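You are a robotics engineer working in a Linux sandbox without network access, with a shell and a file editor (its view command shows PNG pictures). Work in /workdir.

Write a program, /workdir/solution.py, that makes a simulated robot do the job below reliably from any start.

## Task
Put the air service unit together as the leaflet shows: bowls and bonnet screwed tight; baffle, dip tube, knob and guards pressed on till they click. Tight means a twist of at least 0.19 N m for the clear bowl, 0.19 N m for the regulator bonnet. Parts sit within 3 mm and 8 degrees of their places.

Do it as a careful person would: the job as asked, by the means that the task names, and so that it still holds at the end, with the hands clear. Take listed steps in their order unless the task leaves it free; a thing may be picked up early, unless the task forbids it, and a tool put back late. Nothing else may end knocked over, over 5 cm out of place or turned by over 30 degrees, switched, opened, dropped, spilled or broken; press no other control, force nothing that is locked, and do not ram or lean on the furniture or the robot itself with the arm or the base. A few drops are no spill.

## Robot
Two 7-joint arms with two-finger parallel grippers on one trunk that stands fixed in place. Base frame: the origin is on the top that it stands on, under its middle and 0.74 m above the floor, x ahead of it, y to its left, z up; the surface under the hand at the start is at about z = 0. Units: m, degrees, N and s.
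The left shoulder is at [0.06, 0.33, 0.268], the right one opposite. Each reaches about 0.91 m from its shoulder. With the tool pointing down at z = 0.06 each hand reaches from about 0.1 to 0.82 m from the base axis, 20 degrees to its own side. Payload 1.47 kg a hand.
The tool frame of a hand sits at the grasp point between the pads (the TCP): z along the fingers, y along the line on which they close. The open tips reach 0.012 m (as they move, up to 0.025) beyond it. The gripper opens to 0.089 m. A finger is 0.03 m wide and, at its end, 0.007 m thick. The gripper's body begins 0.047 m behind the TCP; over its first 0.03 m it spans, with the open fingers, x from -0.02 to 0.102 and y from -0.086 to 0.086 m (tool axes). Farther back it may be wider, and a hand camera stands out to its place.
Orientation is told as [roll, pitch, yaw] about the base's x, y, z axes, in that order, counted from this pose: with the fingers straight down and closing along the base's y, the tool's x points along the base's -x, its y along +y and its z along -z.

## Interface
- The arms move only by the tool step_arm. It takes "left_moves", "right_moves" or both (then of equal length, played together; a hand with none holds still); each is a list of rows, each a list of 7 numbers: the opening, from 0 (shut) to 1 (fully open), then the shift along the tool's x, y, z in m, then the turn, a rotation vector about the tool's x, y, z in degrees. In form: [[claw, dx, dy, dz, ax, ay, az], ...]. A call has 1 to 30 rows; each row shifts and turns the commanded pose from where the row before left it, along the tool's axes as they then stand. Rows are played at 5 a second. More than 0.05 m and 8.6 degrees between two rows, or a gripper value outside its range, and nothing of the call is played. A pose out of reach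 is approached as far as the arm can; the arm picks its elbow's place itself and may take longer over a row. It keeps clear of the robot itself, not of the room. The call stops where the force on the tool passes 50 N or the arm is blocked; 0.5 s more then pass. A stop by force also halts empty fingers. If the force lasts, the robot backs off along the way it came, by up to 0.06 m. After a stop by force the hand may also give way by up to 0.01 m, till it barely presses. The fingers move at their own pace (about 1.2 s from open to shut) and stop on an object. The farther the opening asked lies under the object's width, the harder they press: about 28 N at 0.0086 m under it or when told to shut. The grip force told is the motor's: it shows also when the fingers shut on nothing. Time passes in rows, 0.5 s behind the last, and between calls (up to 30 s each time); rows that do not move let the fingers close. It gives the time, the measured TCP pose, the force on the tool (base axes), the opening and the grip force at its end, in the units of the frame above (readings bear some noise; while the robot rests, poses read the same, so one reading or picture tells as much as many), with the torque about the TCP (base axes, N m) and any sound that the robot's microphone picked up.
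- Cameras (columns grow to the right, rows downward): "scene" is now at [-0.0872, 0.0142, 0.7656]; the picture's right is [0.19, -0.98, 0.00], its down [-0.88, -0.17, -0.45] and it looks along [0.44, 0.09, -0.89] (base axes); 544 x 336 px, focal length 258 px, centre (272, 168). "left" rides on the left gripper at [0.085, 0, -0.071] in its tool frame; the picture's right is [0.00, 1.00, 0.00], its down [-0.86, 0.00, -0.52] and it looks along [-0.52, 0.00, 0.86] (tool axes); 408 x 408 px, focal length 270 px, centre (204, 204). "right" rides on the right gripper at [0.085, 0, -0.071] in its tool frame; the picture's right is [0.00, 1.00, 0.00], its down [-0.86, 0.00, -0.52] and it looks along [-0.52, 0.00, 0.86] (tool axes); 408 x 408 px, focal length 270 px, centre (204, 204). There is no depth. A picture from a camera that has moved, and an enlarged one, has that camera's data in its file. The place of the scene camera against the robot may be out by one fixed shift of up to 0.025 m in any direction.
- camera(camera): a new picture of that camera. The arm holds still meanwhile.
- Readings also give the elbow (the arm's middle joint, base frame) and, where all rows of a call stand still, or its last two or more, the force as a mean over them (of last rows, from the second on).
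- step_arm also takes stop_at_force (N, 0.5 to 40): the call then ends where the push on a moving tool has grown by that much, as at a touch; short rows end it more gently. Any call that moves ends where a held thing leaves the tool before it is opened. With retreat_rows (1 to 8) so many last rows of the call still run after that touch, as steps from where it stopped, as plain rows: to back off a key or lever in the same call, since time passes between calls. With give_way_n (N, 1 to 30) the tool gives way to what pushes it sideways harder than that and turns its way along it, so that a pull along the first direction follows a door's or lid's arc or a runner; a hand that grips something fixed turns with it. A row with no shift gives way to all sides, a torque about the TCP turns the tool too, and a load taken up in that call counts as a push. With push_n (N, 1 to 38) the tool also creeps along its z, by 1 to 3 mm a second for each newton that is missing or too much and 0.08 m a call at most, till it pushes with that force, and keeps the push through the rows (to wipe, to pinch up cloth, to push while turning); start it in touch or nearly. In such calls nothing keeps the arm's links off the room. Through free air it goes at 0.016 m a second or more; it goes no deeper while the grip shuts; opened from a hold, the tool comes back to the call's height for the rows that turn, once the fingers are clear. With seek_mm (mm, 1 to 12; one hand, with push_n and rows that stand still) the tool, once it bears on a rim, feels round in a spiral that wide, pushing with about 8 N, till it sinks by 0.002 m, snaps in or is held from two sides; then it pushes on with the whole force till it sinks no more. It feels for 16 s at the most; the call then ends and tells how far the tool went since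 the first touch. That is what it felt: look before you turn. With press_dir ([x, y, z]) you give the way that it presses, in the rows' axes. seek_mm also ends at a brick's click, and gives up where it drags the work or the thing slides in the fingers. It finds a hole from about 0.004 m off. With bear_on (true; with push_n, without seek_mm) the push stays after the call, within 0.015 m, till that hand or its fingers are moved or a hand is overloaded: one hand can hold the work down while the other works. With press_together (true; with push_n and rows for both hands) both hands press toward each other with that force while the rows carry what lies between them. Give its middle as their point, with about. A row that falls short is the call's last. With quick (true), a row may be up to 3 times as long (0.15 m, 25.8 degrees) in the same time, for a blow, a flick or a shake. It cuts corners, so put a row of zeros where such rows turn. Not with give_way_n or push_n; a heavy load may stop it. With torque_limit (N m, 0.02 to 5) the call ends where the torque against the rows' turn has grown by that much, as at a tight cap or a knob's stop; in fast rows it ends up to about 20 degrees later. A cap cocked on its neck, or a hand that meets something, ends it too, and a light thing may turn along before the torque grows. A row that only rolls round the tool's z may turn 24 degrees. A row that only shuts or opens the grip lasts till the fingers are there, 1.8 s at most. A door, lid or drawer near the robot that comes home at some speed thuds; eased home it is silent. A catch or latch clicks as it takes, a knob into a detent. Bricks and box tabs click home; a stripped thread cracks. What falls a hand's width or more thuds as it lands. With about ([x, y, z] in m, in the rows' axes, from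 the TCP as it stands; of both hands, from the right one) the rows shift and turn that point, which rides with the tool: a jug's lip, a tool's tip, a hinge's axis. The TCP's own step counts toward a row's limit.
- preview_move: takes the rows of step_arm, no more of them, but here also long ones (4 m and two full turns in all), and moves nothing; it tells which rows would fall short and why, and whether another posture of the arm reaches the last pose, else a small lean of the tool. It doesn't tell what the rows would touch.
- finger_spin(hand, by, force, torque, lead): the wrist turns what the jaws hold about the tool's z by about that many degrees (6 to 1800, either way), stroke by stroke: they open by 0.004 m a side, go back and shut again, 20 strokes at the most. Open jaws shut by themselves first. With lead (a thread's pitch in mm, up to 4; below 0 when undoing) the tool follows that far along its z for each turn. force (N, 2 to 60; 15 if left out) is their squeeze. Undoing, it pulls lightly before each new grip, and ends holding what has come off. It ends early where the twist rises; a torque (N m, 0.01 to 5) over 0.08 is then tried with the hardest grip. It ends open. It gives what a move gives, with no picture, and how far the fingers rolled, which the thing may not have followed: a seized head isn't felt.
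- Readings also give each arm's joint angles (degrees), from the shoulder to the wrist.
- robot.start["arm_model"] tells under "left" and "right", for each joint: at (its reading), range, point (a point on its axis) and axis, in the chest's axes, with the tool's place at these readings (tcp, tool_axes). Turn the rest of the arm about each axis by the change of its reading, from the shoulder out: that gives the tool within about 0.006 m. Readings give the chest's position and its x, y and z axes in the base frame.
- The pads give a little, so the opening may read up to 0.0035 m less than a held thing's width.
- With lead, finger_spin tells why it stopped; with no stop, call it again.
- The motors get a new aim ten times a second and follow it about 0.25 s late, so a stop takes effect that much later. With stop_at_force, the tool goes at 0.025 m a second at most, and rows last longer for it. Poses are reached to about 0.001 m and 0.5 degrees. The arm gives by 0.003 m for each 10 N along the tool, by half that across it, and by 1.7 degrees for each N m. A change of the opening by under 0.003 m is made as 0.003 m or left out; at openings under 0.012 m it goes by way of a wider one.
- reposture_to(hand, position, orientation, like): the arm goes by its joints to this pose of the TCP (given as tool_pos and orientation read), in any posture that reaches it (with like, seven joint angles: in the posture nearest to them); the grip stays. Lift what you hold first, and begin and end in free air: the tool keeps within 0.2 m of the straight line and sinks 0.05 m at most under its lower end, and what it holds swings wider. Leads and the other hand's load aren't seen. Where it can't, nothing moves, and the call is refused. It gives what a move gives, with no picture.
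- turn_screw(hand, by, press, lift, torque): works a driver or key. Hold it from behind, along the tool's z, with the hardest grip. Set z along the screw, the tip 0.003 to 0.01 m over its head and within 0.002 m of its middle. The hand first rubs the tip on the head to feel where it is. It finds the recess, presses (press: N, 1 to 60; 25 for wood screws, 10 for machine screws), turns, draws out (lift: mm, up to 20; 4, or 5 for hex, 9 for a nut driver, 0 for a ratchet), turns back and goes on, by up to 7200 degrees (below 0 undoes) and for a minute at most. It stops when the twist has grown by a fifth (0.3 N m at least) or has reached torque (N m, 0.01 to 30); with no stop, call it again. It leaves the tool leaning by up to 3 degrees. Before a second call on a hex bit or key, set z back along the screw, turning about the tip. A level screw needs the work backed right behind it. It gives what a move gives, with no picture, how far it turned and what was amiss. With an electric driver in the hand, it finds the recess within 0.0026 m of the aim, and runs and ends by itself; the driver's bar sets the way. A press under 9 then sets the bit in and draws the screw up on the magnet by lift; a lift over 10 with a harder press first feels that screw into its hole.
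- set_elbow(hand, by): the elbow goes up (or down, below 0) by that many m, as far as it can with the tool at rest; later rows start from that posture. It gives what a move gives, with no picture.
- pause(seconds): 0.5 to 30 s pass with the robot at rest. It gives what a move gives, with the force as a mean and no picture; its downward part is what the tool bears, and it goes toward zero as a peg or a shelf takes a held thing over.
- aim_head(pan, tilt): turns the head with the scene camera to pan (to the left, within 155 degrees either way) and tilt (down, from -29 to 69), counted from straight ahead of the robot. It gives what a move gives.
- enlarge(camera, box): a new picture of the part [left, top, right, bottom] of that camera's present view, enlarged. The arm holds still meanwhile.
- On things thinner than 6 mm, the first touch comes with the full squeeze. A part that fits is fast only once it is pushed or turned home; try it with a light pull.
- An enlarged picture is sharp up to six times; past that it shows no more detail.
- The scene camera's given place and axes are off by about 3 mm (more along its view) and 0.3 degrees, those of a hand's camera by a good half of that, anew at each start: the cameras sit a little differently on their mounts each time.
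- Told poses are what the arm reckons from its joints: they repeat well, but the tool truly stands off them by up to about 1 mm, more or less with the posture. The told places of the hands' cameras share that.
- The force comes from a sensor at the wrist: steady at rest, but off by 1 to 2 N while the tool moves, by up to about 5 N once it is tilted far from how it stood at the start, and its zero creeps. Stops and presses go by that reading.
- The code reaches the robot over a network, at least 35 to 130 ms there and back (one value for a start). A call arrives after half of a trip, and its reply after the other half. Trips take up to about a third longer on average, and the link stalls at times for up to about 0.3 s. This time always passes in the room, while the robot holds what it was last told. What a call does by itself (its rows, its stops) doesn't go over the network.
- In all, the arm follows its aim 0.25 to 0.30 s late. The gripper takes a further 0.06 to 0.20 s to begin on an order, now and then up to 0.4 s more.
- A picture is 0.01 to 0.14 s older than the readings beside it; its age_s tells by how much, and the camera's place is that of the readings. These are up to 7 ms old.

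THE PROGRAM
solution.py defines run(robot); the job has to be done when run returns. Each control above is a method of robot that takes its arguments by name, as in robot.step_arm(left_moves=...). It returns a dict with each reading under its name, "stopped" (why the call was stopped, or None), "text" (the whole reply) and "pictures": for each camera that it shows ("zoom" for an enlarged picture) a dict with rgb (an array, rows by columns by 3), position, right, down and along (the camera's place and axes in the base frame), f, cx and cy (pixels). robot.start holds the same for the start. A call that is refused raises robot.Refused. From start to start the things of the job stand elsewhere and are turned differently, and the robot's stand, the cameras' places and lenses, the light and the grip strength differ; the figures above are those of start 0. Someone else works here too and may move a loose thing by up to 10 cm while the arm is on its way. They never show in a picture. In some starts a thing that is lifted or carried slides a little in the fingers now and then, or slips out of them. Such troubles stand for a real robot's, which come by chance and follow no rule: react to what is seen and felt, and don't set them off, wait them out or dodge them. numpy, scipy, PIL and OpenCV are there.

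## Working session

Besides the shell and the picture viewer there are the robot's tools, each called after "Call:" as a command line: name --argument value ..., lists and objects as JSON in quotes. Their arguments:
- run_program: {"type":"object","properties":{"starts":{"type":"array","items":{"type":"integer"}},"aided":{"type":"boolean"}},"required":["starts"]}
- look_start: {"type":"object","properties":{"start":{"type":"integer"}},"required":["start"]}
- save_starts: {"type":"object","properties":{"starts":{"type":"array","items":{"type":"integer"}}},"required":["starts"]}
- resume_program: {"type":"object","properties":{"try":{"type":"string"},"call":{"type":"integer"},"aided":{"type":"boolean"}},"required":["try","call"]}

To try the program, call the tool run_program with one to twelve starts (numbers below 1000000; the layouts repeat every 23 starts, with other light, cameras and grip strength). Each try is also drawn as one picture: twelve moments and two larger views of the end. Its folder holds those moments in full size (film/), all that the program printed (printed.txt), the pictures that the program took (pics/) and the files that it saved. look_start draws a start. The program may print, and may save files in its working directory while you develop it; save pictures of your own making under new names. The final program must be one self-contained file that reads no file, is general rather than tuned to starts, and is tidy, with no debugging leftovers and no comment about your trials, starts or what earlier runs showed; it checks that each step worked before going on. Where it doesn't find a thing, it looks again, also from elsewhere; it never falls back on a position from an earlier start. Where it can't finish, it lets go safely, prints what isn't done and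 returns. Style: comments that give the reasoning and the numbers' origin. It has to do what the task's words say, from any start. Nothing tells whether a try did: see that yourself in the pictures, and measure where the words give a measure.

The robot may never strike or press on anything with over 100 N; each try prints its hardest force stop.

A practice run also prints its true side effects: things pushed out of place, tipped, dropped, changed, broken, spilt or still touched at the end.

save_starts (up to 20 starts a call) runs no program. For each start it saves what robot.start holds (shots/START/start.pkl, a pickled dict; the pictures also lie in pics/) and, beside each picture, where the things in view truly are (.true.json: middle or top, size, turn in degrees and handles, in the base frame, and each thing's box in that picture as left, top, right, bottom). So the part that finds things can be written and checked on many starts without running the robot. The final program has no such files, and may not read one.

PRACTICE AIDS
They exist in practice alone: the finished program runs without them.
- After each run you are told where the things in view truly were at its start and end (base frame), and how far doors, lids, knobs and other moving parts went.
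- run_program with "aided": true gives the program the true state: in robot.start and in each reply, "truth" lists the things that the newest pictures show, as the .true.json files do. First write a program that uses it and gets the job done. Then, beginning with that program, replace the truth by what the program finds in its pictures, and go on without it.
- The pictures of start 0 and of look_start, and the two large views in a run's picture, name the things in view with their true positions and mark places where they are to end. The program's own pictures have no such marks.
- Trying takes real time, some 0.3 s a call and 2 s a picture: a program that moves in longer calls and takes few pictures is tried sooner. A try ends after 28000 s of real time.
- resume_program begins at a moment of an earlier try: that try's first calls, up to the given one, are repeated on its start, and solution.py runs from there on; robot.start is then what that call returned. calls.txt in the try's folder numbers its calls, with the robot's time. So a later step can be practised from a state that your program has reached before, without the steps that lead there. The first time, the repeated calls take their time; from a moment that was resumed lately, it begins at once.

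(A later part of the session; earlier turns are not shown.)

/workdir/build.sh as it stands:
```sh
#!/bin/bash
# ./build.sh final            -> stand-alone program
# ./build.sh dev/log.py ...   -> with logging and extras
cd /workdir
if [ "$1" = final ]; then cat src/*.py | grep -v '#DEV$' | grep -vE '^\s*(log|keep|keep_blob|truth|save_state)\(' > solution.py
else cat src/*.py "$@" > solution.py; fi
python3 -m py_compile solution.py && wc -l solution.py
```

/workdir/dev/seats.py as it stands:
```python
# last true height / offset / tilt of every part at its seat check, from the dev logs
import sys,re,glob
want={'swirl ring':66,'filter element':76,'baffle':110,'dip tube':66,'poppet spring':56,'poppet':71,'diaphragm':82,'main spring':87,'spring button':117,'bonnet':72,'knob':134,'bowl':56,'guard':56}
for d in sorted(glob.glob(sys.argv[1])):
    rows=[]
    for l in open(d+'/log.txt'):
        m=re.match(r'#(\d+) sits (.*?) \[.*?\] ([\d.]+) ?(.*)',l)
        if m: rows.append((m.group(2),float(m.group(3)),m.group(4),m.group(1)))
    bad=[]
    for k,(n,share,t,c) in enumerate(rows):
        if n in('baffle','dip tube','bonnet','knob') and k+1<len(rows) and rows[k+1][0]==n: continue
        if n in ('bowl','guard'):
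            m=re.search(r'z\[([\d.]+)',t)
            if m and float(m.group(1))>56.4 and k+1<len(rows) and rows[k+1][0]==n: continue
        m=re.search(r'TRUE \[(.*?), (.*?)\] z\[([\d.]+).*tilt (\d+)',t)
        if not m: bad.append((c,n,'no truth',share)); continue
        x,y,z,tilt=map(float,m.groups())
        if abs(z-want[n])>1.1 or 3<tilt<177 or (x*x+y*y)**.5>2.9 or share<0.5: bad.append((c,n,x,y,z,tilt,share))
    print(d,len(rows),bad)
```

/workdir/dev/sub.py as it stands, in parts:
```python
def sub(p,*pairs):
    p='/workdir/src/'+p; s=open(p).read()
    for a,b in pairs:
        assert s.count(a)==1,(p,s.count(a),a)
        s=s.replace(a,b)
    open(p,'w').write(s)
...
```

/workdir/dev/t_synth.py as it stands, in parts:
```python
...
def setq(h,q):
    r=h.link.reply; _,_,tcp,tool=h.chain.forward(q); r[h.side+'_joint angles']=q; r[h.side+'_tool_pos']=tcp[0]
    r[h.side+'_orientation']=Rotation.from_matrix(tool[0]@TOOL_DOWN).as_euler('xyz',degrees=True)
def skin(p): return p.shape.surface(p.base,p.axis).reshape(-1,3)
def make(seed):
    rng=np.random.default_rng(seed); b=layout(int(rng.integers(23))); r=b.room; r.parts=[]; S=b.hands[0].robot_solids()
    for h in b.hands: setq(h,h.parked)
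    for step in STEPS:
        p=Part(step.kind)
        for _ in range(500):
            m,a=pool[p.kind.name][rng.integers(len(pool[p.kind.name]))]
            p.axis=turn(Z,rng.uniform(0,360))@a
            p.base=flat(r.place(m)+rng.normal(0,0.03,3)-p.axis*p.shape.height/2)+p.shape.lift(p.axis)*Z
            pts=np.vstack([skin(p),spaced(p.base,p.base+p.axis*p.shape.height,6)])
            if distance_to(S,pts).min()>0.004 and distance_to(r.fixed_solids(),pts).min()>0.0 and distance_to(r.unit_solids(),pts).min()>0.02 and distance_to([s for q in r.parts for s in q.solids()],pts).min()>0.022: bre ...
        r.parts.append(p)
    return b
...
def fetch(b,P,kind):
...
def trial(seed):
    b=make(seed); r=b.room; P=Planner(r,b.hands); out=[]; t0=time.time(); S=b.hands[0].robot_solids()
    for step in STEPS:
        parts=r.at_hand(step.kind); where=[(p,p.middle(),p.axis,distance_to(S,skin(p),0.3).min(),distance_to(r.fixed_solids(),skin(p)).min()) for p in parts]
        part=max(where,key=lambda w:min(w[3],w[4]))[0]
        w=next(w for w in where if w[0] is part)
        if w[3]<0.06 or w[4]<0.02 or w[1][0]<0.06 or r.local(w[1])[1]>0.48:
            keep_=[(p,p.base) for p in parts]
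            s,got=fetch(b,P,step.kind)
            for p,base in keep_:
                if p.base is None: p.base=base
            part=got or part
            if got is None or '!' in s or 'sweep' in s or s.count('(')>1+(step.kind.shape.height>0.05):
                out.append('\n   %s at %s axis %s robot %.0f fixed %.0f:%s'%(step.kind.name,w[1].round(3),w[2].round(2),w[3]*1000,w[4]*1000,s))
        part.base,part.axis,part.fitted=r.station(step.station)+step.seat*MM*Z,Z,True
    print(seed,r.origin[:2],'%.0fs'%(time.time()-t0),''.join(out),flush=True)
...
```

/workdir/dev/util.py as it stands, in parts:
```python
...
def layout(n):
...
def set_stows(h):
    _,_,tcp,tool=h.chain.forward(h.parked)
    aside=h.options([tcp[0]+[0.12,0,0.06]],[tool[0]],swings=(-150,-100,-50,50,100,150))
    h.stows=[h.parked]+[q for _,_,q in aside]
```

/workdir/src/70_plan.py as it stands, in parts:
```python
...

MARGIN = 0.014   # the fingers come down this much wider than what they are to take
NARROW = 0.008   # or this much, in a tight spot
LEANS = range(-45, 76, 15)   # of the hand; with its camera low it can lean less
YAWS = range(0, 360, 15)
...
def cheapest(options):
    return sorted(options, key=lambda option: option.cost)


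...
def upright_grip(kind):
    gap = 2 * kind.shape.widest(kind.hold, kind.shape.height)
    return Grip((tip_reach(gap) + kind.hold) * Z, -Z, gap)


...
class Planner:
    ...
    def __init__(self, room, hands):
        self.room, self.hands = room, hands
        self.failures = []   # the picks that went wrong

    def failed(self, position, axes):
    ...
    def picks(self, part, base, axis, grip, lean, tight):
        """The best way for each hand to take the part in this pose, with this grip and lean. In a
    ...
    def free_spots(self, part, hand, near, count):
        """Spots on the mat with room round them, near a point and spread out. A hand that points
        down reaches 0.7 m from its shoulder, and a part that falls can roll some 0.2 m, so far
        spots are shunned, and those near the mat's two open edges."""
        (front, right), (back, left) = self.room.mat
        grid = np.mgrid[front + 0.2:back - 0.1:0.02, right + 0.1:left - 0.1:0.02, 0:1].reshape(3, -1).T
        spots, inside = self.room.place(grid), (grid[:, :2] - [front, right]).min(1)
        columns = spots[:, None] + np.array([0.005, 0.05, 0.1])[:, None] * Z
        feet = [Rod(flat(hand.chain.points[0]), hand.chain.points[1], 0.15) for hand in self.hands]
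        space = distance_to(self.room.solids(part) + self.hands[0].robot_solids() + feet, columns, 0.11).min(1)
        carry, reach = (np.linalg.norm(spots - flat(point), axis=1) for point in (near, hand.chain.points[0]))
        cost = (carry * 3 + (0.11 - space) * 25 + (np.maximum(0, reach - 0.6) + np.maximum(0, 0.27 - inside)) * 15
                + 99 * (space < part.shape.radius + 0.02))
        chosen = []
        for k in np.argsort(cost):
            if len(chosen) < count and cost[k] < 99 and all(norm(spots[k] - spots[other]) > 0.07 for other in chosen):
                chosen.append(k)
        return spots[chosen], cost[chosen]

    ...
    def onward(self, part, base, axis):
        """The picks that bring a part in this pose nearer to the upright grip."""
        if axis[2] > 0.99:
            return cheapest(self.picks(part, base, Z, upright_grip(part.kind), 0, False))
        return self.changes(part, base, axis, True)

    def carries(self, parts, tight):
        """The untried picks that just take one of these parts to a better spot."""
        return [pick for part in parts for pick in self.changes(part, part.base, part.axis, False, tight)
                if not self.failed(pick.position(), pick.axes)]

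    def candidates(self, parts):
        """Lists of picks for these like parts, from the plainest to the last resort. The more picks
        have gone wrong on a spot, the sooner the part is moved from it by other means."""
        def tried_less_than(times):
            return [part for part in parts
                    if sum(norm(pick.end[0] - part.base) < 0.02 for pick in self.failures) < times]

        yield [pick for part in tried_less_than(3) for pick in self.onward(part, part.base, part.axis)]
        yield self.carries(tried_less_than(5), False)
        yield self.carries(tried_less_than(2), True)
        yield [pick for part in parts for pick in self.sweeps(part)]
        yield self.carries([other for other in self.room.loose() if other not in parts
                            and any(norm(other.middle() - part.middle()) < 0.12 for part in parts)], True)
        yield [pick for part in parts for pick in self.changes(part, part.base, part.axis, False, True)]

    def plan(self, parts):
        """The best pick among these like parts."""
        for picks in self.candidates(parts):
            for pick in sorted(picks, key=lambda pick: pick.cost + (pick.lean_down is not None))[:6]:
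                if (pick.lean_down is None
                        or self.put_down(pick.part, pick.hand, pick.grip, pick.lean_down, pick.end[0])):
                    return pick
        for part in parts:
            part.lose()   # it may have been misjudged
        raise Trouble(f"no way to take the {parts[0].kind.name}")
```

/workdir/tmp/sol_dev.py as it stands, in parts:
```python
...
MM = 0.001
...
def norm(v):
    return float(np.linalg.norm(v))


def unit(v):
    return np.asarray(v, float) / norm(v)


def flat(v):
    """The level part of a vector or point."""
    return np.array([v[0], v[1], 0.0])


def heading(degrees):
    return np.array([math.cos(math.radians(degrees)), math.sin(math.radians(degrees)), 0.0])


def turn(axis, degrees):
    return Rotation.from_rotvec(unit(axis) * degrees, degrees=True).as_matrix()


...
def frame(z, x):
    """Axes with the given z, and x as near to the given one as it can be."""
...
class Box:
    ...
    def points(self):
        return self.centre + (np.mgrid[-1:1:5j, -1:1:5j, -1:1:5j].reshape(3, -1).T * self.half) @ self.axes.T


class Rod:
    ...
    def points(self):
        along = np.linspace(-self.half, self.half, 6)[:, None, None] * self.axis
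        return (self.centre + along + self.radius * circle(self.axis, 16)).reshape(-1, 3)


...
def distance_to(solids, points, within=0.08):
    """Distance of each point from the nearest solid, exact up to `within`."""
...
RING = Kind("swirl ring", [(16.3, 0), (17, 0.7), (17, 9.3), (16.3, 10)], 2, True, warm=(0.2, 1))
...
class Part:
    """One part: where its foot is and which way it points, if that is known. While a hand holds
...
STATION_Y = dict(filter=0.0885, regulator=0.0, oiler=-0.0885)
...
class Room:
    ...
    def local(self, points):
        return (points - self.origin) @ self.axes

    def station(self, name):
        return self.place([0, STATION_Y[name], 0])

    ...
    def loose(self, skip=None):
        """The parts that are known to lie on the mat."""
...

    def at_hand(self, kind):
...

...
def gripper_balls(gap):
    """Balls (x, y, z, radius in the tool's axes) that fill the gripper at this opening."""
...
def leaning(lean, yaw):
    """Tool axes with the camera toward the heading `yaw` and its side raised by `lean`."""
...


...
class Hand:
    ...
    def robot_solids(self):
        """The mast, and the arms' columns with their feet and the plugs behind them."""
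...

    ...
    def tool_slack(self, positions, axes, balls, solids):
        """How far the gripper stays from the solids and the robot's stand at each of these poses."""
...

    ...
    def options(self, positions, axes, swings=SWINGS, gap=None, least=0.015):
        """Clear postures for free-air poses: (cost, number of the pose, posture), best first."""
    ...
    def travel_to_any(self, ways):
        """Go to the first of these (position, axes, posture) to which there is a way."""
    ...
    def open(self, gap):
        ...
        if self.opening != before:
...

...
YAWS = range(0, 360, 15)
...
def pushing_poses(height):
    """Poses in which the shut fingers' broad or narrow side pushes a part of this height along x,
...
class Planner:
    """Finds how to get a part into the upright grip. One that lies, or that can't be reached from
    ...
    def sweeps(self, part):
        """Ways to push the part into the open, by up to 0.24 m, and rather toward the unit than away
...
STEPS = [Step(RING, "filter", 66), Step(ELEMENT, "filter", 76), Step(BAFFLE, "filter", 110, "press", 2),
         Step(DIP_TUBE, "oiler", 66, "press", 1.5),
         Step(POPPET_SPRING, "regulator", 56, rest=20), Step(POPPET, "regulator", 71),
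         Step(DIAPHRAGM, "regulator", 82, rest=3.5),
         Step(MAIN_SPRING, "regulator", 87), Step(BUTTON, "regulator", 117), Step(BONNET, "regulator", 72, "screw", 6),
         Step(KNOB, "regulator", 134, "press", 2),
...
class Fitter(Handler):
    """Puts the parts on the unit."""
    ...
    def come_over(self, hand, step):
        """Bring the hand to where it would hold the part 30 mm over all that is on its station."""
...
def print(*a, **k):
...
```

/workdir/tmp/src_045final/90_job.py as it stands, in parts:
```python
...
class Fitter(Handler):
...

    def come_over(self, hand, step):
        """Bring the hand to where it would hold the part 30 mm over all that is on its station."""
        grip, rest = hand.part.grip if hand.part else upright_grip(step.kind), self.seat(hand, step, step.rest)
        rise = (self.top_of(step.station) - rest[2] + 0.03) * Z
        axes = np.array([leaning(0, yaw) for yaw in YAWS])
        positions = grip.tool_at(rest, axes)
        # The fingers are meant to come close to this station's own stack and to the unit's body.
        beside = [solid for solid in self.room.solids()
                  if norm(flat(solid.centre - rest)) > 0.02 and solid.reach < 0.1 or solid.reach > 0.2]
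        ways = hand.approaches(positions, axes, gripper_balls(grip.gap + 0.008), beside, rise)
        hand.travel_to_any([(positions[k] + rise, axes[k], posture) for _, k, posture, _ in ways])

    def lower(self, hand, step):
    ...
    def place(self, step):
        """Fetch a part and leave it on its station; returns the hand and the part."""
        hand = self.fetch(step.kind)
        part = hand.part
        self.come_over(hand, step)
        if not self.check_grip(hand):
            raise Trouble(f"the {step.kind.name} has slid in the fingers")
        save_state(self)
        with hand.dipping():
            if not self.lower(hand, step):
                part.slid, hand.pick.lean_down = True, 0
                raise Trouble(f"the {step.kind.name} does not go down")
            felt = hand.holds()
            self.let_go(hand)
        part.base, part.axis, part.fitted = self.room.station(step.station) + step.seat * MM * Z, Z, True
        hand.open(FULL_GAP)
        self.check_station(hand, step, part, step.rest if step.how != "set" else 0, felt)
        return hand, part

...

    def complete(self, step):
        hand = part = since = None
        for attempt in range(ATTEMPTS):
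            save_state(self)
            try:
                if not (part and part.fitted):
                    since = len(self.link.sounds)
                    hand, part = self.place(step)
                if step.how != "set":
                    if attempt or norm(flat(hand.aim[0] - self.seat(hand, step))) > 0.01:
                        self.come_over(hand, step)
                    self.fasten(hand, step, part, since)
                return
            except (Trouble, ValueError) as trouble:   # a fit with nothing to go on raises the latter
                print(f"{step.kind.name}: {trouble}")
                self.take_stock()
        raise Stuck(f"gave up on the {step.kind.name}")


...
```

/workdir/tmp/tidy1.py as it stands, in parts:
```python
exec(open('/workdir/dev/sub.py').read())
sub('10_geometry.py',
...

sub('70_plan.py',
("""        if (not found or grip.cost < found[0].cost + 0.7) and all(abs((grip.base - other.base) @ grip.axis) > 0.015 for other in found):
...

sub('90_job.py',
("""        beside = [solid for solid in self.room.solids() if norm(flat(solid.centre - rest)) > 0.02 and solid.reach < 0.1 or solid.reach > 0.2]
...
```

```bash
cd /workdir; ./build.sh dev/log.py >/dev/null; cp solution.py tmp/sol_dev.py; cp tmp/solution_045.py solution.py; cat > tmp/a4.py <<'E'
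__name__='x'; exec(open('/workdir/dev/t_synth.py').read())
for xb,yc in ((0.348,0.14),(0.348,0.19),(0.398,0.14),(0.398,0.19),(0.348,0.24),(0.248,0.14),(0.248,-0.06),(0.248,-0.11),(0.398,-0.11),(0.348,-0.16),(0.448,0.04)):
    b=layout(3); r=b.room; r.parts=[]; r.origin=np.array([xb,yc,0]); f=Fitter.__new__(Fitter); f.__dict__=b.__dict__; out=''
    for _ in range(2):
      for h in b.hands:
        side=-h.chain.mirror; y=np.clip(yc+side*0.36,-0.5,0.5)
        spots=[(x,y-side*i,0.40) for i in (0,0.05,0.1) for x in (0.36,0.44)]
        o=h.options(np.array(spots),[leaning(0,0)]*6); o.sort(key=lambda q:q[0]+0.15*q[1])
        if not o: out+=' nopark-'+h.side; continue
        h.parked=o[0][2]; setq(h,h.parked); h.stations={n:r.station(n) for n in STATION_Y}
    for h in b.hands:
        if h.stations is None: continue
        bearing=unit(flat(r.origin-h.chain.points[0])); n=0
        for above,yaw,height in (("regulator",135,.25),("filter",90,.18),("oiler",45,.15),("regulator",-45,.16),("filter",-90,.22),("oiler",-135,.18)):
            facings=[frame(-Z,turn(Z,yaw*h.chain.mirror+off)@bearing) for off in (0,25,-25)]
            n+=bool(h.options([r.station(above)+height*Z]*3,facings,swings=(0,-25,25)))
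        out+=' cal-%s %d'%(h.side,n)
    for step in STEPS:
        for h in b.hands:
            if h.stations is None: continue
            got=[]; h.travel_to_any=lambda ways: got.extend(ways)
            f.come_over(h,step)
            if len(got)<3: out+=' %s:%s@%s=%d'%(h.side[0],step.kind.name.split()[-1],step.station[0],len(got))
        p=Part(step.kind); p.base,p.axis,p.fitted=r.station(step.station)+step.seat*MM*Z,Z,True; r.parts.append(p)
    print(xb,yc,out,flush=True)
E
OMP_NUM_THREADS=1 timeout 550 python3 tmp/a4.py | cut -c1-400
```

```text
0.348 0.14  cal-left 6 cal-right 6
0.348 0.19  cal-left 6 cal-right 6
0.398 0.14  cal-left 6 cal-right 6
0.398 0.19  cal-left 6 cal-right 5 r:bowl@f=0 r:guard@f=0
0.348 0.24  cal-left 6 cal-right 4 r:ring@f=0 r:element@f=0 r:baffle@f=0 r:bowl@f=0 r:guard@f=0
0.248 0.14  cal-left 6 cal-right 5 l:ring@f=0
0.248 -0.06  cal-left 6 cal-right 6
0.248 -0.11  cal-left 6 cal-right 6
0.398 -0.11  cal-left 6 cal-right 6
0.348 -0.16  cal-left 6 cal-right 6
0.448 0.04  cal-left 6 cal-right 6
```

```bash
cd /workdir; python3 - <<'E'
exec(open('/workdir/dev/sub.py').read())
sub('70_plan.py',
("""        self.failures = []   # the picks that went wrong
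""","""        self.fitters = hands   # those that can bring the part to its station
        self.failures = []     # the picks that went wrong
"""),
("""            return cheapest(self.picks(part, base, Z, upright_grip(part.kind), 0, False))
""","""            picks = self.picks(part, base, Z, upright_grip(part.kind), 0, False)
            return cheapest(pick for pick in picks if pick.hand in self.fitters)
"""))
sub('90_job.py',
('''    def come_over(self, hand, step):
        """Bring the hand to where it would hold the part 30 mm over all that is on its station."""
''','''    def ways_over(self, hand, step):
        """The ways in which the hand could hold the part 30 mm over all that is on its station."""
'''),
("        hand.travel_to_any([(positions[k] + rise, axes[k], posture) for _, k, posture, _ in ways])\n","        return [(positions[k] + rise, axes[k], posture) for _, k, posture, _ in ways]\n"),
("""        self.come_over(hand, step)
        if not self.check_grip""","""        hand.travel_to_any(self.ways_over(hand, step))
        if not self.check_grip"""),
("""                        self.come_over(hand, step)
""","""                        hand.travel_to_any(self.ways_over(hand, step))
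"""),
("""    def complete(self, step):
        hand = part = since = None
""",'''    def complete(self, step):
        """Try a step till it has worked; each attempt goes on from what the last one left."""
        self.planner.fitters = [hand for hand in self.hands if self.ways_over(hand, step)] or self.hands
        hand = part = since = None
'''))
E
grep -n come_over src/* dev/e19.py dev/e15.py; cat tmp/syn0.txt tmp/syn1.txt | grep -B1 "^   " | grep -v "^--" | cut -c1-220 | tail -n +1 | grep -B1 "NO\|TOO"; wc -l tmp/syn?.txt; grep -c "^[0-9]" tmp/syn?.txt; pgrep -f t_synth
```

```text
104 [0.298 0.09 ] 56s 
   guard at [0.449 0.277 0.026] axis [-0.11 -0.99  0.  ] robot 300 fixed 6: R1.1(0>0) NODOWN
--
146 [ 0.298 -0.01 ] 44s 
   swirl ring at [ 0.054 -0.046  0.005] axis [0. 0. 1.] robot 6 fixed 80: L0.7[bowl](0>0) L1.4[baffle](0>0) NOPLAN
  75 tmp/syn0.txt
  63 tmp/syn1.txt
 138 total
tmp/syn0.txt:72
tmp/syn1.txt:54
13549
13551
```

```bash
cd /workdir; pkill -f t_synth; ./build.sh dev/log.py >/dev/null; cp solution.py tmp/sol_dev.py; cp tmp/solution_045.py solution.py; export OMP_NUM_THREADS=1 OPENBLAS_NUM_THREADS=1; (nohup python3 dev/t_synth.py 200 400 > tmp/syn2.txt 2>&1 &); cat > tmp/a3.py <<'E'
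__name__='x'; exec(open('/workdir/dev/t_synth.py').read())
b=make(146); r=b.room; P=Planner(r,b.hands); part=r.at_hand(RING)[0]
r.parts=[p for p in r.parts if p is part or norm(p.middle()-part.middle())>0.12]
solids, balls = r.solids(part), gripper_balls(0)
around = solids + b.hands[0].robot_solids()
sk, middle = skin(part), flat(part.middle())
costs, places, facings = pushing_poses(round(sk[:, 2].max(), 2)); print(len(costs))
for yaw in YAWS:
    way, lengths = heading(yaw), np.arange(0, 0.25, 0.02)
    space = distance_to(around, sk + lengths[:, None, None] * way, 0.05).min(1)
    open_way = np.minimum.accumulate(space) > min(space[0], 0.004) - 0.0015
    gains = open_way * ((space - space[0]) * 60 - lengths * (6 - 4 * way @ unit(r.origin - middle)))
    if gains.max()>0.1:
        behind = middle + (((sk - middle) @ way).min() - 0.007) * way
        positions, axes = behind + places @ turn(Z, yaw).T, turn(Z, yaw) @ facings
        slack = b.hands[0].tool_slack(positions, axes, balls, solids)
        print(yaw,gains.max().round(2),(slack.max()*1000).round(1),(slack>0.002).sum())
print(len(P.sweeps(part)))
E
timeout 550 python3 tmp/a3.py | cut -c1-200
```

```text
516
0 2.55 -7.7 0
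15 2.55 1.1 0
30 2.48 9.4 31
45 2.2 16.6 75
60 2.24 23.2 166
225 1.75 14.6 47
240 1.99 7.5 14
255 2.06 -1.7 0
270 2.27 -9.0 0
285 2.34 -15.0 0
300 2.4 -17.7 0
315 2.45 -21.3 0
330 2.5 -19.9 0
345 2.53 -15.2 0
13
```

```bash
cd /workdir; cat > tmp/a3.py <<'E'
__name__='x'; exec(open('/workdir/dev/t_synth.py').read())
b=make(146); r=b.room; P=Planner(r,b.hands); part=r.at_hand(RING)[0]; base=part.base
near=lambda:[(p.kind.name,p.middle()[:2].round(2).tolist()) for p in r.parts if p.base is not None and norm(p.middle()-base)<0.22]
print(near())
print(fetch(b,P,RING)[0]); part.base=base
print(near())
print([(p.hand.side,p.sweep.round(2),p.axes[:,2].round(1),round(p.cost,1)) for p in P.sweeps(part)][:4])
E
OMP_NUM_THREADS=1 timeout 550 python3 tmp/a3.py | cut -c1-400
```

```text
[('swirl ring', [0.05, -0.05]), ('baffle', [0.09, -0.1]), ('diaphragm', [0.21, 0.02]), ('spring button', [0.2, -0.04]), ('bowl', [0.16, -0.07])]
 L0.7[bowl](0>0) L1.4[baffle](0>0) NOPLAN
[('swirl ring', [0.05, -0.05]), ('diaphragm', [0.21, 0.02]), ('spring button', [0.2, -0.04]), ('bowl', [0.17, -0.13])]
[]
```

```bash
cd /workdir; python3 - <<'E'
exec(open('/workdir/dev/sub.py').read())
sub('70_plan.py',
("""        self.fitters = hands   # those that can bring the part to its station
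""","""        self.wanted = []       # the parts of which one is to be fitted next
        self.fitters = hands   # the hands that can bring it to its station
"""),
("""        chosen = []
""","""        for other in self.wanted:   # what is taken out of its way has to stay out of it
            if other.kind is not part.kind and other.base is not None:
                cost += np.maximum(0, ELBOW_ROOM + 0.05 - np.linalg.norm(spots - flat(other.middle()), axis=1)) * 40
        chosen = []
"""),
("""        yield self.carries([other for other in self.room.loose() if other not in parts
                            and any(norm(other.middle() - part.middle()) < 0.12 for part in parts)], True)
""","""        for within in (0.6 * ELBOW_ROOM, ELBOW_ROOM):
            yield self.carries([other for other in self.room.loose() if other not in parts
                                and any(norm(other.middle() - part.middle()) < within for part in parts)], True)
"""),
('''        """The best pick among these like parts."""
''','''        """The best pick among these like parts."""
        self.wanted = parts
'''),
("""LEANS = range""","""ELBOW_ROOM = 0.2   # things this near to a part can be in the way of a hand that leans low
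LEANS = range"""))
s=open('/workdir/src/70_plan.py').read().replace('ELBOW_ROOM','NEIGHBOURS'); open('/workdir/src/70_plan.py','w').write(s)
sub('70_plan.py',("""MARGIN = 0.014   # the""","""MARGIN = 0.014     # the"""),("NARROW = 0.008   # or","NARROW = 0.008     # or"))
E
./build.sh dev/log.py >/dev/null; cp solution.py tmp/sol_dev.py; cp tmp/solution_045.py solution.py; OMP_NUM_THREADS=1 timeout 570 python3 -c "
__name__='x'; exec(open('/workdir/dev/t_synth.py').read())
trial(146); trial(104)" | cut -c1-300; grep -B1 "^   " tmp/syn2.txt | grep -v "^--" | cut -c1-200
```

```text
146 [ 0.298 -0.01 ] 41s 
   swirl ring at [ 0.054 -0.046  0.005] axis [0. 0. 1.] robot 6 fixed 80: L0.7[bowl](0>0) L2.7sweep L2.9(30>30) R0.1
104 [0.298 0.09 ] 73s 
```

```bash
cd /workdir; pkill -f t_synth; python3 - <<'E'
s=open('/workdir/dev/t_synth.py').read()
s=s.replace("""    for h in b.hands: setq(h,h.parked)
""","""    wide=seed>=1000
    if wide:
        r.origin=r.origin+rng.integers(-1,2,3)*[0.05,0.05,0]; r.origin[1]=max(r.origin[1],-0.11)
        for h in b.hands:
            side=-h.chain.mirror; y=np.clip(r.origin[1]+side*0.36,-0.5,0.5)
            o=h.options(np.array([(x,y-side*i,0.40) for i in (0,0.05,0.1) for x in (0.36,0.44)]),[leaning(0,0)]*6,least=-1); o.sort(key=lambda q:q[0]+0.15*q[1]); h.parked=o[0][2]; setq(h,h.parked)
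        for h in b.hands: set_stows(h)
    for h in b.hands: setq(h,h.parked); h.stations={n:r.station(n) for n in STATION_Y}
""").replace("rng.normal(0,0.03,3)","rng.normal(0,0.055 if wide else 0.03,3)").replace("if distance_to(S,pts).min()>0.004 and","if (np.abs(r.local(pts)[:,:2]-[-0.02,0])<[0.36,0.56]).all() and distance_to(S,pts).min()>0.004 and")
s=s.replace("""            keep_=""","""            f=Fitter.__new__(Fitter); f.__dict__=b.__dict__; P.fitters=[h for h in b.hands if f.ways_over(h,step)] or b.hands
            keep_=""").replace("or w[1][0]<0.06 or","or w[1][0]<0.06 or w[1][0]>0.55 or abs(w[1][1])>0.55 or r.origin[1]>0.15 or")
open('/workdir/dev/t_synth.py','w').write(s)
E
export OMP_NUM_THREADS=1 OPENBLAS_NUM_THREADS=1; (nohup python3 dev/t_synth.py 200 500 > tmp/syn2.txt 2>&1 &); (nohup python3 dev/t_synth.py 1000 1300 > tmp/syn3.txt 2>&1 &); sleep 100; cat tmp/syn2.txt tmp/syn3.txt | cut -c1-200 | tail -20; cp tmp/sol_dev.py solution.py
```

```text
200 [0.348 0.14 ] 32s 
201 [ 0.298 -0.11 ] 25s 
202 [0.348 0.04 ] 24s 
1000 [0.348 0.09 ] 1s 
1001 [0.298 0.04 ] 32s 
1002 [0.348 0.19 ] 61s 
```

Call:
run_program --starts '[244,267,241,264,240,235,248,243,236,231,239,246]' --aided true

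```text
start 244: the program ran to its end; ended at 1507 s after 863 calls; force stops 0; side effects: none; picture: runs/048_start244/film.png
truly, at the start (base frame, m): swirl ring middle [0.08, 0.202, 0.005], turned -178.0 degrees; filter element middle [0.264, 0.384, 0.017], turned 124.0 degrees; brass poppet middle [0.423, -0.174, 0.009], turned 177.0 degrees; regulator diaphragm middle [0.233, -0.324, 0.01], turned -15.0 degrees; main spring middle [0.317, -0.337, 0.018], turned -2.0 degrees; spring button middle [0.316, -0.415, 0.006], turned -161.0 degrees; filter baffle middle [0.265, 0.091, 0.009], turned -6.0 degrees; clear bowl middle [0.149, -0.159, 0.022], turned -22.0 degrees; bowl guard middle [0.392, -0.009, 0.026], turned -83.0 degrees; clear bowl middle [0.145, -0.047, 0.022], turned 123.0 degrees; bowl guard middle [0.435, 0.237, 0.026], turned 172.0 degrees; regulator bonnet middle [0.32, -0.561, 0.021], turned 157.0 degrees; regulator knob middle [-0.005, -0.198, 0.011], turned -67.0 degrees; dip tube middle [0.414, -0.114, 0.009], turned 63.0 degrees; leaflet middle [0.577, -0.11, 0.133], turned -90.0 degrees
truly, at the end (base frame, m): filter baffle middle [0.298, -0.022, 0.119], turned -21.0 degrees; clear bowl middle [0.298, -0.022, 0.106], turned 98.0 degrees; bowl guard middle [0.298, -0.198, 0.088], turned -58.0 degrees; clear bowl middle [0.298, -0.198, 0.106], turned -32.0 degrees; bowl guard middle [0.298, -0.022, 0.088], turned -104.0 degrees; regulator bonnet middle [0.298, -0.11, 0.11], turned -173.0 degrees; regulator knob middle [0.298, -0.11, 0.145], turned -67.0 degrees; dip tube middle [0.298, -0.198, 0.096], turned -46.0 degrees
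#533 knob: the left arm finds no clear way
#860 The unit is put together.

start 267: the program ran to its end; ended at 1473 s after 849 calls; force stops 0; side effects: none; picture: runs/048_start267/film.png
truly, at the start (base frame, m): swirl ring middle [0.08, 0.202, 0.005], turned -178.0 degrees; filter element middle [0.264, 0.384, 0.017], turned 124.0 degrees; brass poppet middle [0.423, -0.174, 0.009], turned 177.0 degrees; regulator diaphragm middle [0.233, -0.324, 0.01], turned -15.0 degrees; main spring middle [0.317, -0.338, 0.018], turned -2.0 degrees; spring button middle [0.316, -0.415, 0.006], turned -161.0 degrees; filter baffle middle [0.265, 0.091, 0.009], turned -6.0 degrees; clear bowl middle [0.149, -0.159, 0.022], turned -22.0 degrees; bowl guard middle [0.392, -0.009, 0.026], turned -83.0 degrees; clear bowl middle [0.145, -0.047, 0.022], turned 122.0 degrees; bowl guard middle [0.435, 0.237, 0.026], turned 172.0 degrees; regulator bonnet middle [0.32, -0.561, 0.021], turned 157.0 degrees; regulator knob middle [-0.005, -0.198, 0.011], turned -67.0 degrees; dip tube middle [0.414, -0.114, 0.009], turned 63.0 degrees; leaflet middle [0.577, -0.11, 0.133], turned -90.0 degrees
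truly, at the end (base frame, m): 
#527 knob: the left arm finds no clear way
#847 The unit is put together.

start 241: the program ran to its end; ended at 1474 s after 838 calls; force stops 0; side effects: none; picture: runs/048_start241/film.png
truly, at the start (base frame, m): filter element middle [0.154, 0.183, 0.017], turned -5.0 degrees; regulator diaphragm middle [0.046, -0.143, 0.01], turned 73.0 degrees; main spring middle [0.289, -0.183, 0.018], turned -44.0 degrees; spring button middle [0.312, -0.37, 0.006], turned 94.0 degrees; clear bowl middle [0.376, 0.316, 0.022], turned -11.0 degrees; bowl guard middle [0.304, 0.474, 0.026], turned -165.0 degrees; clear bowl middle [0.39, 0.066, 0.022], turned -46.0 degrees; bowl guard middle [0.22, 0.35, 0.026], turned -168.0 degrees; regulator bonnet middle [0.474, -0.252, 0.021], turned 26.0 degrees; regulator knob middle [0.408, -0.165, 0.011], turned 53.0 degrees; dip tube middle [0.24, 0.062, 0.009], turned 71.0 degrees; leaflet middle [0.577, 0.09, 0.133], turned -90.0 degrees
truly, at the end (base frame, m): filter baffle middle [0.298, 0.178, 0.119], turned 74.0 degrees; clear bowl middle [0.298, 0.002, 0.106], turned -27.0 degrees; bowl guard middle [0.298, 0.178, 0.088], turned -150.0 degrees; clear bowl middle [0.298, 0.178, 0.106], turned 49.0 degrees; bowl guard middle [0.298, 0.002, 0.088], turned 62.0 degrees; regulator bonnet middle [0.298, 0.09, 0.11], turned 7.0 degrees; regulator knob middle [0.298, 0.09, 0.145], turned 112.0 degrees; dip tube middle [0.298, 0.002, 0.096], turned -60.0 degrees
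#322 poppet spring: the left arm finds no clear way
#524 bonnet: things are not where they seemed to be
#833 The unit is put together.

start 264: the program ran to its end; ended at 1454 s after 857 calls; force stops 0; side effects: none; picture: runs/048_start264/film.png
truly, at the start (base frame, m): swirl ring middle [0.179, 0.428, 0.005], turned -170.0 degrees; filter element middle [0.154, 0.183, 0.017], turned -5.0 degrees; regulator diaphragm middle [0.046, -0.143, 0.01], turned 73.0 degrees; main spring middle [0.289, -0.183, 0.018], turned -44.0 degrees; spring button middle [0.312, -0.37, 0.006], turned 94.0 degrees; clear bowl middle [0.376, 0.316, 0.022], turned -11.0 degrees; bowl guard middle [0.304, 0.474, 0.026], turned -165.0 degrees; clear bowl middle [0.39, 0.066, 0.022], turned -46.0 degrees; bowl guard middle [0.22, 0.35, 0.026], turned -168.0 degrees; regulator bonnet middle [0.474, -0.252, 0.021], turned 26.0 degrees; regulator knob middle [0.408, -0.165, 0.011], turned 53.0 degrees; dip tube middle [0.24, 0.062, 0.009], turned 71.0 degrees; leaflet middle [0.577, 0.09, 0.133], turned -90.0 degrees
truly, at the end (base frame, m): filter baffle middle [0.298, 0.178, 0.119], turned -76.0 degrees; clear bowl middle [0.298, 0.002, 0.106], turned -29.0 degrees; bowl guard middle [0.298, 0.178, 0.088], turned -60.0 degrees; clear bowl middle [0.298, 0.178, 0.106], turned 93.0 degrees; bowl guard middle [0.298, 0.002, 0.088], turned 89.0 degrees; regulator bonnet middle [0.298, 0.09, 0.11], turned 29.0 degrees; regulator knob middle [0.298, 0.09, 0.145], turned 53.0 degrees; dip tube middle [0.298, 0.002, 0.096], turned -83.0 degrees
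#424 diaphragm: the fingers did not close on the diaphragm as they should
#556 bonnet: things are not where they seemed to be
#855 The unit is put together.

start 240: the program ran to its end; ended at 1423 s after 865 calls; force stops 0; side effects: none; picture: runs/048_start240/film.png
truly, at the start (base frame, m): swirl ring middle [0.265, -0.011, 0.005], turned -117.0 degrees; filter element middle [0.362, 0.288, 0.017], turned -45.0 degrees; regulator diaphragm middle [0.476, -0.195, 0.01], turned 109.0 degrees; main spring middle [0.105, -0.058, 0.018], turned 152.0 degrees; spring button middle [0.465, -0.273, 0.006], turned 156.0 degrees; filter baffle middle [0.229, 0.052, 0.009], turned 32.0 degrees; clear bowl middle [0.482, 0.367, 0.022], turned 25.0 degrees; bowl guard middle [0.44, 0.198, 0.026], turned 163.0 degrees; clear bowl middle [0.471, -0.039, 0.022], turned -48.0 degrees; bowl guard middle [0.247, 0.317, 0.026], turned 71.0 degrees; regulator bonnet middle [0.277, -0.222, 0.021], turned 91.0 degrees; regulator knob middle [0.37, -0.397, 0.011], turned 85.0 degrees; dip tube middle [0.389, -0.179, 0.009], turned 37.0 degrees; leaflet middle [0.627, 0.04, 0.133], turned -90.0 degrees
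truly, at the end (base frame, m): 
#129 swirl ring: things are not where they seemed to be
#287 poppet spring: the hand was held up on its way to the poppet spring
#311 poppet spring: the hand was held up on its way to the poppet spring
#332 poppet spring: the hand was held up on its way to the poppet spring
#350 poppet spring: the hand was held up on its way to the poppet spring
#863 The unit is put together.

start 235: the program ran to its end; ended at 1425 s after 821 calls; force stops 0; side effects: none; picture: runs/048_start235/film.png
truly, at the start (base frame, m): swirl ring middle [0.209, -0.187, 0.005], turned -78.0 degrees; filter element middle [0.245, 0.372, 0.017], turned -37.0 degrees; regulator diaphragm middle [0.024, -0.232, 0.01], turned 82.0 degrees; main spring middle [0.385, -0.109, 0.018], turned 130.0 degrees; spring button middle [0.306, -0.324, 0.006], turned -58.0 degrees; filter baffle middle [0.372, -0.03, 0.009], turned -8.0 degrees; clear bowl middle [0.063, 0.211, 0.022], turned -115.0 degrees; bowl guard middle [0.369, 0.323, 0.026], turned -159.0 degrees; clear bowl middle [0.094, -0.048, 0.022], turned 103.0 degrees; bowl guard middle [0.199, 0.155, 0.026], turned 144.0 degrees; regulator bonnet middle [0.192, -0.452, 0.021], turned 45.0 degrees; regulator knob middle [0.407, -0.168, 0.011], turned 171.0 degrees; dip tube middle [0.367, -0.251, 0.009], turned 40.0 degrees; leaflet middle [0.556, -0.091, 0.133], turned -88.0 degrees
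truly, at the end (base frame, m): 
#375 diaphragm: the hand was held up on its way to the diaphragm
#819 The unit is put together.

start 248: the program ran to its end; ended at 1351 s after 802 calls; force stops 0; side effects: none; picture: runs/048_start248/film.png
truly, at the start (base frame, m): swirl ring middle [0.065, 0.091, 0.005], turned -4.0 degrees; filter element middle [0.463, 0.451, 0.017], turned -109.0 degrees; regulator diaphragm middle [0.434, 0.088, 0.01], turned -45.0 degrees; main spring middle [0.438, -0.319, 0.018], turned 111.0 degrees; spring button middle [0.172, -0.245, 0.006], turned -60.0 degrees; filter baffle middle [0.142, 0.262, 0.009], turned 32.0 degrees; clear bowl middle [0.36, 0.099, 0.022], turned 91.0 degrees; bowl guard middle [0.422, 0.288, 0.026], turned -177.0 degrees; clear bowl middle [0.444, -0.19, 0.022], turned -73.0 degrees; bowl guard middle [0.219, 0.379, 0.026], turned -3.0 degrees; regulator bonnet middle [0.254, -0.29, 0.021], turned 6.0 degrees; regulator knob middle [0.369, -0.031, 0.011], turned 2.0 degrees; dip tube middle [0.431, -0.073, 0.009], turned -64.0 degrees; leaflet middle [0.577, 0.09, 0.133], turned -90.0 degrees
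truly, at the end (base frame, m): 
#156 filter element: things are not where they seemed to be
#799 The unit is put together.

start 243: the program ran to its end; ended at 1388 s after 849 calls; force stops 0; side effects: none; picture: runs/048_start243/film.png
truly, at the start (base frame, m): swirl ring middle [0.437, 0.176, 0.005], turned 128.0 degrees; filter element middle [0.387, 0.339, 0.017], turned -38.0 degrees; regulator diaphragm middle [0.246, 0.149, 0.01], turned -76.0 degrees; main spring middle [0.442, -0.014, 0.018], turned 43.0 degrees; spring button middle [0.342, -0.052, 0.006], turned 82.0 degrees; filter baffle middle [0.477, 0.297, 0.009], turned -10.0 degrees; clear bowl middle [0.343, 0.545, 0.022], turned -2.0 degrees; bowl guard middle [0.59, 0.532, 0.026], turned -121.0 degrees; clear bowl middle [0.223, 0.007, 0.022], turned 29.0 degrees; bowl guard middle [0.3, 0.421, 0.026], turned 77.0 degrees; regulator bonnet middle [0.523, -0.22, 0.021], turned 178.0 degrees; regulator knob middle [0.347, -0.276, 0.011], turned 85.0 degrees; dip tube middle [0.215, -0.125, 0.009], turned -137.0 degrees; leaflet middle [0.627, 0.14, 0.133], turned -90.0 degrees
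truly, at the end (base frame, m): 
#178 baffle: the baffle slipped out of the fingers
#327 poppet: things are not where they seemed to be
#472 bonnet: the bonnet slipped out of the fingers
#490 bonnet: the bonnet slipped out of the fingers
#680 bowl: the bowl has slid in the fingers
#847 The unit is put together.

start 236: the program ran to its end; ended at 1421 s after 849 calls; force stops 0; side effects: none; picture: runs/048_start236/film.png
truly, at the start (base frame, m): swirl ring middle [0.216, 0.072, 0.005], turned -161.0 degrees; filter element middle [0.392, 0.044, 0.017], turned -73.0 degrees; poppet spring middle [0.367, -0.431, 0.008], turned 122.0 degrees; regulator diaphragm middle [0.371, -0.515, 0.01], turned 104.0 degrees; main spring middle [0.212, -0.328, 0.018], turned -72.0 degrees; spring button middle [0.194, -0.265, 0.006], turned -62.0 degrees; filter baffle middle [0.142, 0.143, 0.009], turned -151.0 degrees; clear bowl middle [0.199, -0.165, 0.022], turned 121.0 degrees; bowl guard middle [0.285, 0.407, 0.026], turned -106.0 degrees; clear bowl middle [0.087, -0.144, 0.022], turned 56.0 degrees; bowl guard middle [0.31, 0.16, 0.026], turned -103.0 degrees; regulator bonnet middle [0.279, -0.408, 0.021], turned 125.0 degrees; regulator knob middle [0.328, -0.318, 0.011], turned 63.0 degrees; dip tube middle [0.414, -0.127, 0.009], turned -159.0 degrees; leaflet middle [0.568, -0.141, 0.133], turned -89.0 degrees
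truly, at the end (base frame, m): 
#631 bowl: the bowl met something before the mat
#726 guard: the guard does not go down
#845 The unit is put together.

start 231: the program ran to its end; ended at 1325 s after 793 calls; force stops 0; side effects: none; picture: runs/048_start231/film.png
truly, at the start (base frame, m): swirl ring middle [0.444, 0.126, 0.005], turned 136.0 degrees; filter element middle [0.231, 0.245, 0.017], turned -8.0 degrees; poppet spring middle [0.49, -0.34, 0.008], turned -66.0 degrees; brass poppet middle [0.368, -0.414, 0.009], turned 42.0 degrees; regulator diaphragm middle [0.261, 0.074, 0.01], turned 53.0 degrees; main spring middle [0.11, -0.014, 0.018], turned -66.0 degrees; spring button middle [0.423, -0.122, 0.006], turned -125.0 degrees; filter baffle middle [0.386, 0.337, 0.009], turned 111.0 degrees; clear bowl middle [0.419, 0.024, 0.022], turned 75.0 degrees; bowl guard middle [0.472, 0.22, 0.026], turned -63.0 degrees; clear bowl middle [0.234, -0.068, 0.022], turned -67.0 degrees; bowl guard middle [0.237, 0.17, 0.026], turned -128.0 degrees; regulator knob middle [0.431, -0.25, 0.011], turned -159.0 degrees; dip tube middle [0.427, -0.344, 0.009], turned -119.0 degrees; leaflet middle [0.627, -0.06, 0.133], turned -90.0 degrees
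truly, at the end (base frame, m): filter baffle middle [0.348, 0.028, 0.119], turned 96.0 degrees; clear bowl middle [0.348, -0.148, 0.106], turned -172.0 degrees; bowl guard middle [0.348, 0.028, 0.088], turned -149.0 degrees; clear bowl middle [0.348, 0.028, 0.106], turned -99.0 degrees; bowl guard middle [0.348, -0.148, 0.088], turned -45.0 degrees; regulator bonnet middle [0.348, -0.06, 0.11], turned -47.0 degrees; regulator knob middle [0.348, -0.06, 0.145], turned -159.0 degrees; dip tube middle [0.348, -0.148, 0.096], turned -29.0 degrees
#139 swirl ring: the fingers did not close on the swirl ring as they should
#790 The unit is put together.

start 239: the program ran to its end; ended at 1346 s after 793 calls; force stops 0; side effects: none; picture: runs/048_start239/film.png
truly, at the start (base frame, m): swirl ring middle [0.247, 0.387, 0.005], turned 82.0 degrees; filter element middle [0.422, 0.127, 0.017], turned -119.0 degrees; brass poppet middle [0.376, -0.236, 0.009], turned -131.0 degrees; regulator diaphragm middle [0.102, -0.017, 0.01], turned -156.0 degrees; main spring middle [0.185, -0.367, 0.018], turned -32.0 degrees; spring button middle [0.303, -0.201, 0.006], turned -10.0 degrees; filter baffle middle [0.186, 0.349, 0.009], turned -69.0 degrees; clear bowl middle [0.361, 0.221, 0.022], turned 51.0 degrees; bowl guard middle [0.265, 0.268, 0.026], turned 99.0 degrees; clear bowl middle [0.403, -0.147, 0.022], turned 24.0 degrees; bowl guard middle [0.104, 0.199, 0.026], turned -39.0 degrees; regulator bonnet middle [0.358, -0.366, 0.021], turned 96.0 degrees; regulator knob middle [0.199, -0.438, 0.011], turned -170.0 degrees; dip tube middle [0.185, -0.065, 0.009], turned -91.0 degrees; leaflet middle [0.572, -0.021, 0.133], turned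 -90.0 degrees
truly, at the end (base frame, m): swirl ring middle [0.298, 0.078, 0.071], turned 52.0 degrees; filter element middle [0.298, 0.078, 0.093], turned -149.0 degrees; filter baffle middle [0.298, 0.078, 0.119], turned -69.0 degrees; clear bowl middle [0.298, 0.078, 0.106], turned -98.0 degrees; bowl guard middle [0.298, 0.078, 0.088], turned -16.0 degrees; clear bowl middle [0.298, -0.098, 0.106], turned 7.0 degrees; bowl guard middle [0.298, -0.098, 0.088], turned -76.0 degrees; regulator bonnet middle [0.298, -0.01, 0.11], turned 37.0 degrees; regulator knob middle [0.298, -0.01, 0.145], turned -65.0 degrees; dip tube middle [0.298, -0.098, 0.096], turned -74.0 degrees
#788 The unit is put together.

start 246: the program ran to its end; ended at 1471 s after 865 calls; force stops 0; side effects: none; picture: runs/048_start246/film.png
truly, at the start (base frame, m): swirl ring middle [0.407, 0.045, 0.005], turned 98.0 degrees; filter element middle [0.351, 0.469, 0.017], turned 67.0 degrees; poppet spring middle [0.45, -0.351, 0.008], turned -35.0 degrees; brass poppet middle [0.49, -0.255, 0.009], turned 25.0 degrees; regulator diaphragm middle [0.097, 0.095, 0.01], turned -86.0 degrees; main spring middle [0.235, -0.188, 0.018], turned -81.0 degrees; filter baffle middle [0.369, 0.207, 0.009], turned -10.0 degrees; clear bowl middle [0.194, 0.149, 0.022], turned -62.0 degrees; bowl guard middle [0.023, 0.178, 0.026], turned -124.0 degrees; clear bowl middle [0.414, -0.042, 0.022], turned -134.0 degrees; bowl guard middle [0.239, 0.265, 0.026], turned -73.0 degrees; regulator bonnet middle [0.224, -0.032, 0.021], turned 61.0 degrees; regulator knob middle [0.204, -0.27, 0.011], turned -36.0 degrees; dip tube middle [0.426, 0.152, 0.009], turned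 176.0 degrees; leaflet middle [0.577, 0.09, 0.133], turned -90.0 degrees
truly, at the end (base frame, m): 
#333 poppet: the poppet has slid in the fingers
#862 The unit is put together.
```

```bash
cd /workdir; grep -c "LEANT\|NEAR" runs/048_*/log.txt | grep -v ":0"; python3 dev/seats.py 'runs/048_*' | tail -18 | cut -c1-160; grep -A7 "plan poppet spring" runs/048_start240/log.txt | grep "plan\|~\|!!" | cut -c1-330; grep -c "^[0-9]" tmp/syn[23].txt; cat tmp/syn2.txt tmp/syn3.txt | grep -B1 "NO\|TOO" | cut -c1-220
```

```text
runs/048_start236/log.txt:2
runs/048_start243/log.txt:2
runs/048_start231 23 []
runs/048_start235 23 [('808', 'guard', 'no truth', 0.8567), ('819', 'guard', 'no truth', 0.8437)]
runs/048_start236 23 [('785', 'guard', 'no truth', 0.9855), ('835', 'guard', 'no truth', 0.8825), ('845', 'guard', 'no truth', 0.8743)]
runs/048_start239 23 []
runs/048_start240 23 [('863', 'guard', 'no truth', 0.9682)]
runs/048_start241 23 []
runs/048_start243 23 [('847', 'guard', 'no truth', 0.8551)]
runs/048_start244 24 []
runs/048_start246 23 [('769', 'guard', 'no truth', 0.9167), ('851', 'guard', 'no truth', 0.9186), ('862', 'guard', 'no truth', 0.9507)]
runs/048_start248 23 [('738', 'guard', 'no truth', 0.9419), ('790', 'guard', 'no truth', 0.9072), ('799', 'guard', 'no truth', 0.936)]
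runs/048_start264 23 []
runs/048_start267 23 [('847', 'guard', 'no truth', 0.9159)]
#270 plan poppet spring left 4.2522 -30 -30 [5.25, 0.0, 33.23] 14.6000 22.6000 [0.0165, 0.0165, 0.0869] None [73.42, 25.87, 0.0, 106.72, 42.69, 40.44, 86.9] [-144.36, 6.71, 150.0, 84.61, -3.42, 101.19, 5.17]
#286    ~ step_arm 324.0000 [0.1547, -0.2771, 0.0635] F [0.6, 0.9, -0.2] gap 0.0229  ["left hand out of reach, approached as far as the arm can: row 2 (row 2: the arm would meet the robot's body; short by 0.004 m and 0.0 degrees)"]
#287 !! poppet spring: the hand was held up on its way to the poppet spring
#297 plan poppet spring left 5.0422 45 45 [-12.35, 0.0, 30.93] 14.6000 22.6000 [0.0, 0.0, 0.09] None [68.72, 33.93, 0.0, 96.43, 56.1, 57.37, -116.55] [-144.36, 6.71, 150.0, 84.61, -3.42, 101.19, 5.17]
#310    ~ step_arm 357.5000 [0.152, -0.2865, 0.1052] F [0.8, 1.2, -0.5] gap 0.0229  ["left hand out of reach, approached as far as the arm can: row 5 (row 5: the arm would meet the robot's body; short by 0.005 m and 0.0 degrees)"]
#311 !! poppet spring: the hand was held up on its way to the poppet spring
#321 plan poppet spring left 0.5030 0 None [-31.24, -9.49, 24.45] 0 0 [0.0333, 0.0089, 0.0831] [-0.0207, 0.0773, 0.0] [64.38, 51.47, 0.0, 68.21, 45.66, 76.32, -28.49] [3.2, -32.3, 0.0, 117.9, -0.1, 94.2, 3.4]
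#331    ~ step_arm 392.4000 [0.1636, -0.3205, 0.037] F [0.9, 1.4, -0.8] gap 0.0000  ["left hand out of reach, approached as far as the arm can: row 6 (row 6: the arm would meet the robot's body; short by 0.004 m and 0.0 degrees)"]
#332 !! poppet spring: the hand was held up on its way to the poppet spring
#338 plan poppet spring right 0.5565 0 None [31.24, 9.49, 24.45] 0 0 [0.0333, 0.0089, 0.0831] [-0.0207, 0.0773, 0.0] [11.77, -12.42, 0.0, 156.1, -2.3, 81.27, -91.92] [-12.2, -30.9, -0.7, 117.1, -0.3, 93.7, -13.1]
#349    ~ step_arm 420.4000 [0.1651, -0.3194, 0.0412] F [0.7, -0.3, -0.9] gap 0.0000  ["right hand out of reach, approached as far as the arm can: row 4 (row 4: the arm would meet the robot's body; short by 0.003 m and 0.0 degrees)"]
#350 !! poppet spring: the hand was held up on its way to the poppet spring
#356 plan poppet spring left 0.6942 0 None [31.24, -9.49, 24.45] 0 0 [0.0298, 0.0172, 0.0831] [0.04, -0.0693, 0.0] [66.06, 29.51, 0.0, 105.37, 57.47, 56.52, -32.34] [-55.41, -9.6, 50.0, 84.5, 7.49, 101.6, -4.27]
#376 plan poppet spring right 2.0193 -30 -30 [15.25, 0.0, 27.23] 14.6000 28.6000 [0.0, 0.0, 0.09] None [-6.31, -37.63, 0.0, 167.36, -3.19, 80.13, -4.9] [-12.2, -30.9, -0.7, 117.1, -0.3, 93.7, -13.1]
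#394    ~ step_arm 490.2000 [0.1982, -0.119, 0.0308] F [0.6, -0.1, 0.4] gap 0.0143 row 10 (right hand): FORCE []
#396 plan poppet spring left 0.1404 0 None [0.0, 0.0, 32.67] 14.6000 28.6000 [0.0, 0.0, 0.09] None [72.97, 8.14, 0.0, 125.68, -0.0, 46.19, 57.94] [-55.41, -9.6, 50.0, 84.5, 7.49, 101.6, -4.27]
#418    ~ step_arm 522.7000 [0.3478, 0.0404, 0.107] F [0.1, 0.8, 1.0] gap 0.0148 row 13 (left hand): FORCE []
tmp/syn2.txt:130
tmp/syn3.txt:99
1004 [0.248 0.04 ] 153s 
   poppet at [0.421 0.001 0.009] axis [0. 0. 1.] robot 300 fixed 1: L0.3[main spring](0>0) L0.4[knob](0>0) R1.6[spring button](0>0) NOPLAN
1005 [0.248 0.04 ] 24s 
   bowl at [-0.045  0.054  0.022] axis [0.75 0.67 0.  ] robot 12 fixed 80: NOPLAN
--
1058 [0.298 0.04 ] 7s 
   swirl ring at [-0.003  0.272  0.005] axis [0. 0. 1.] robot 5 fixed 80: NOPLAN
```

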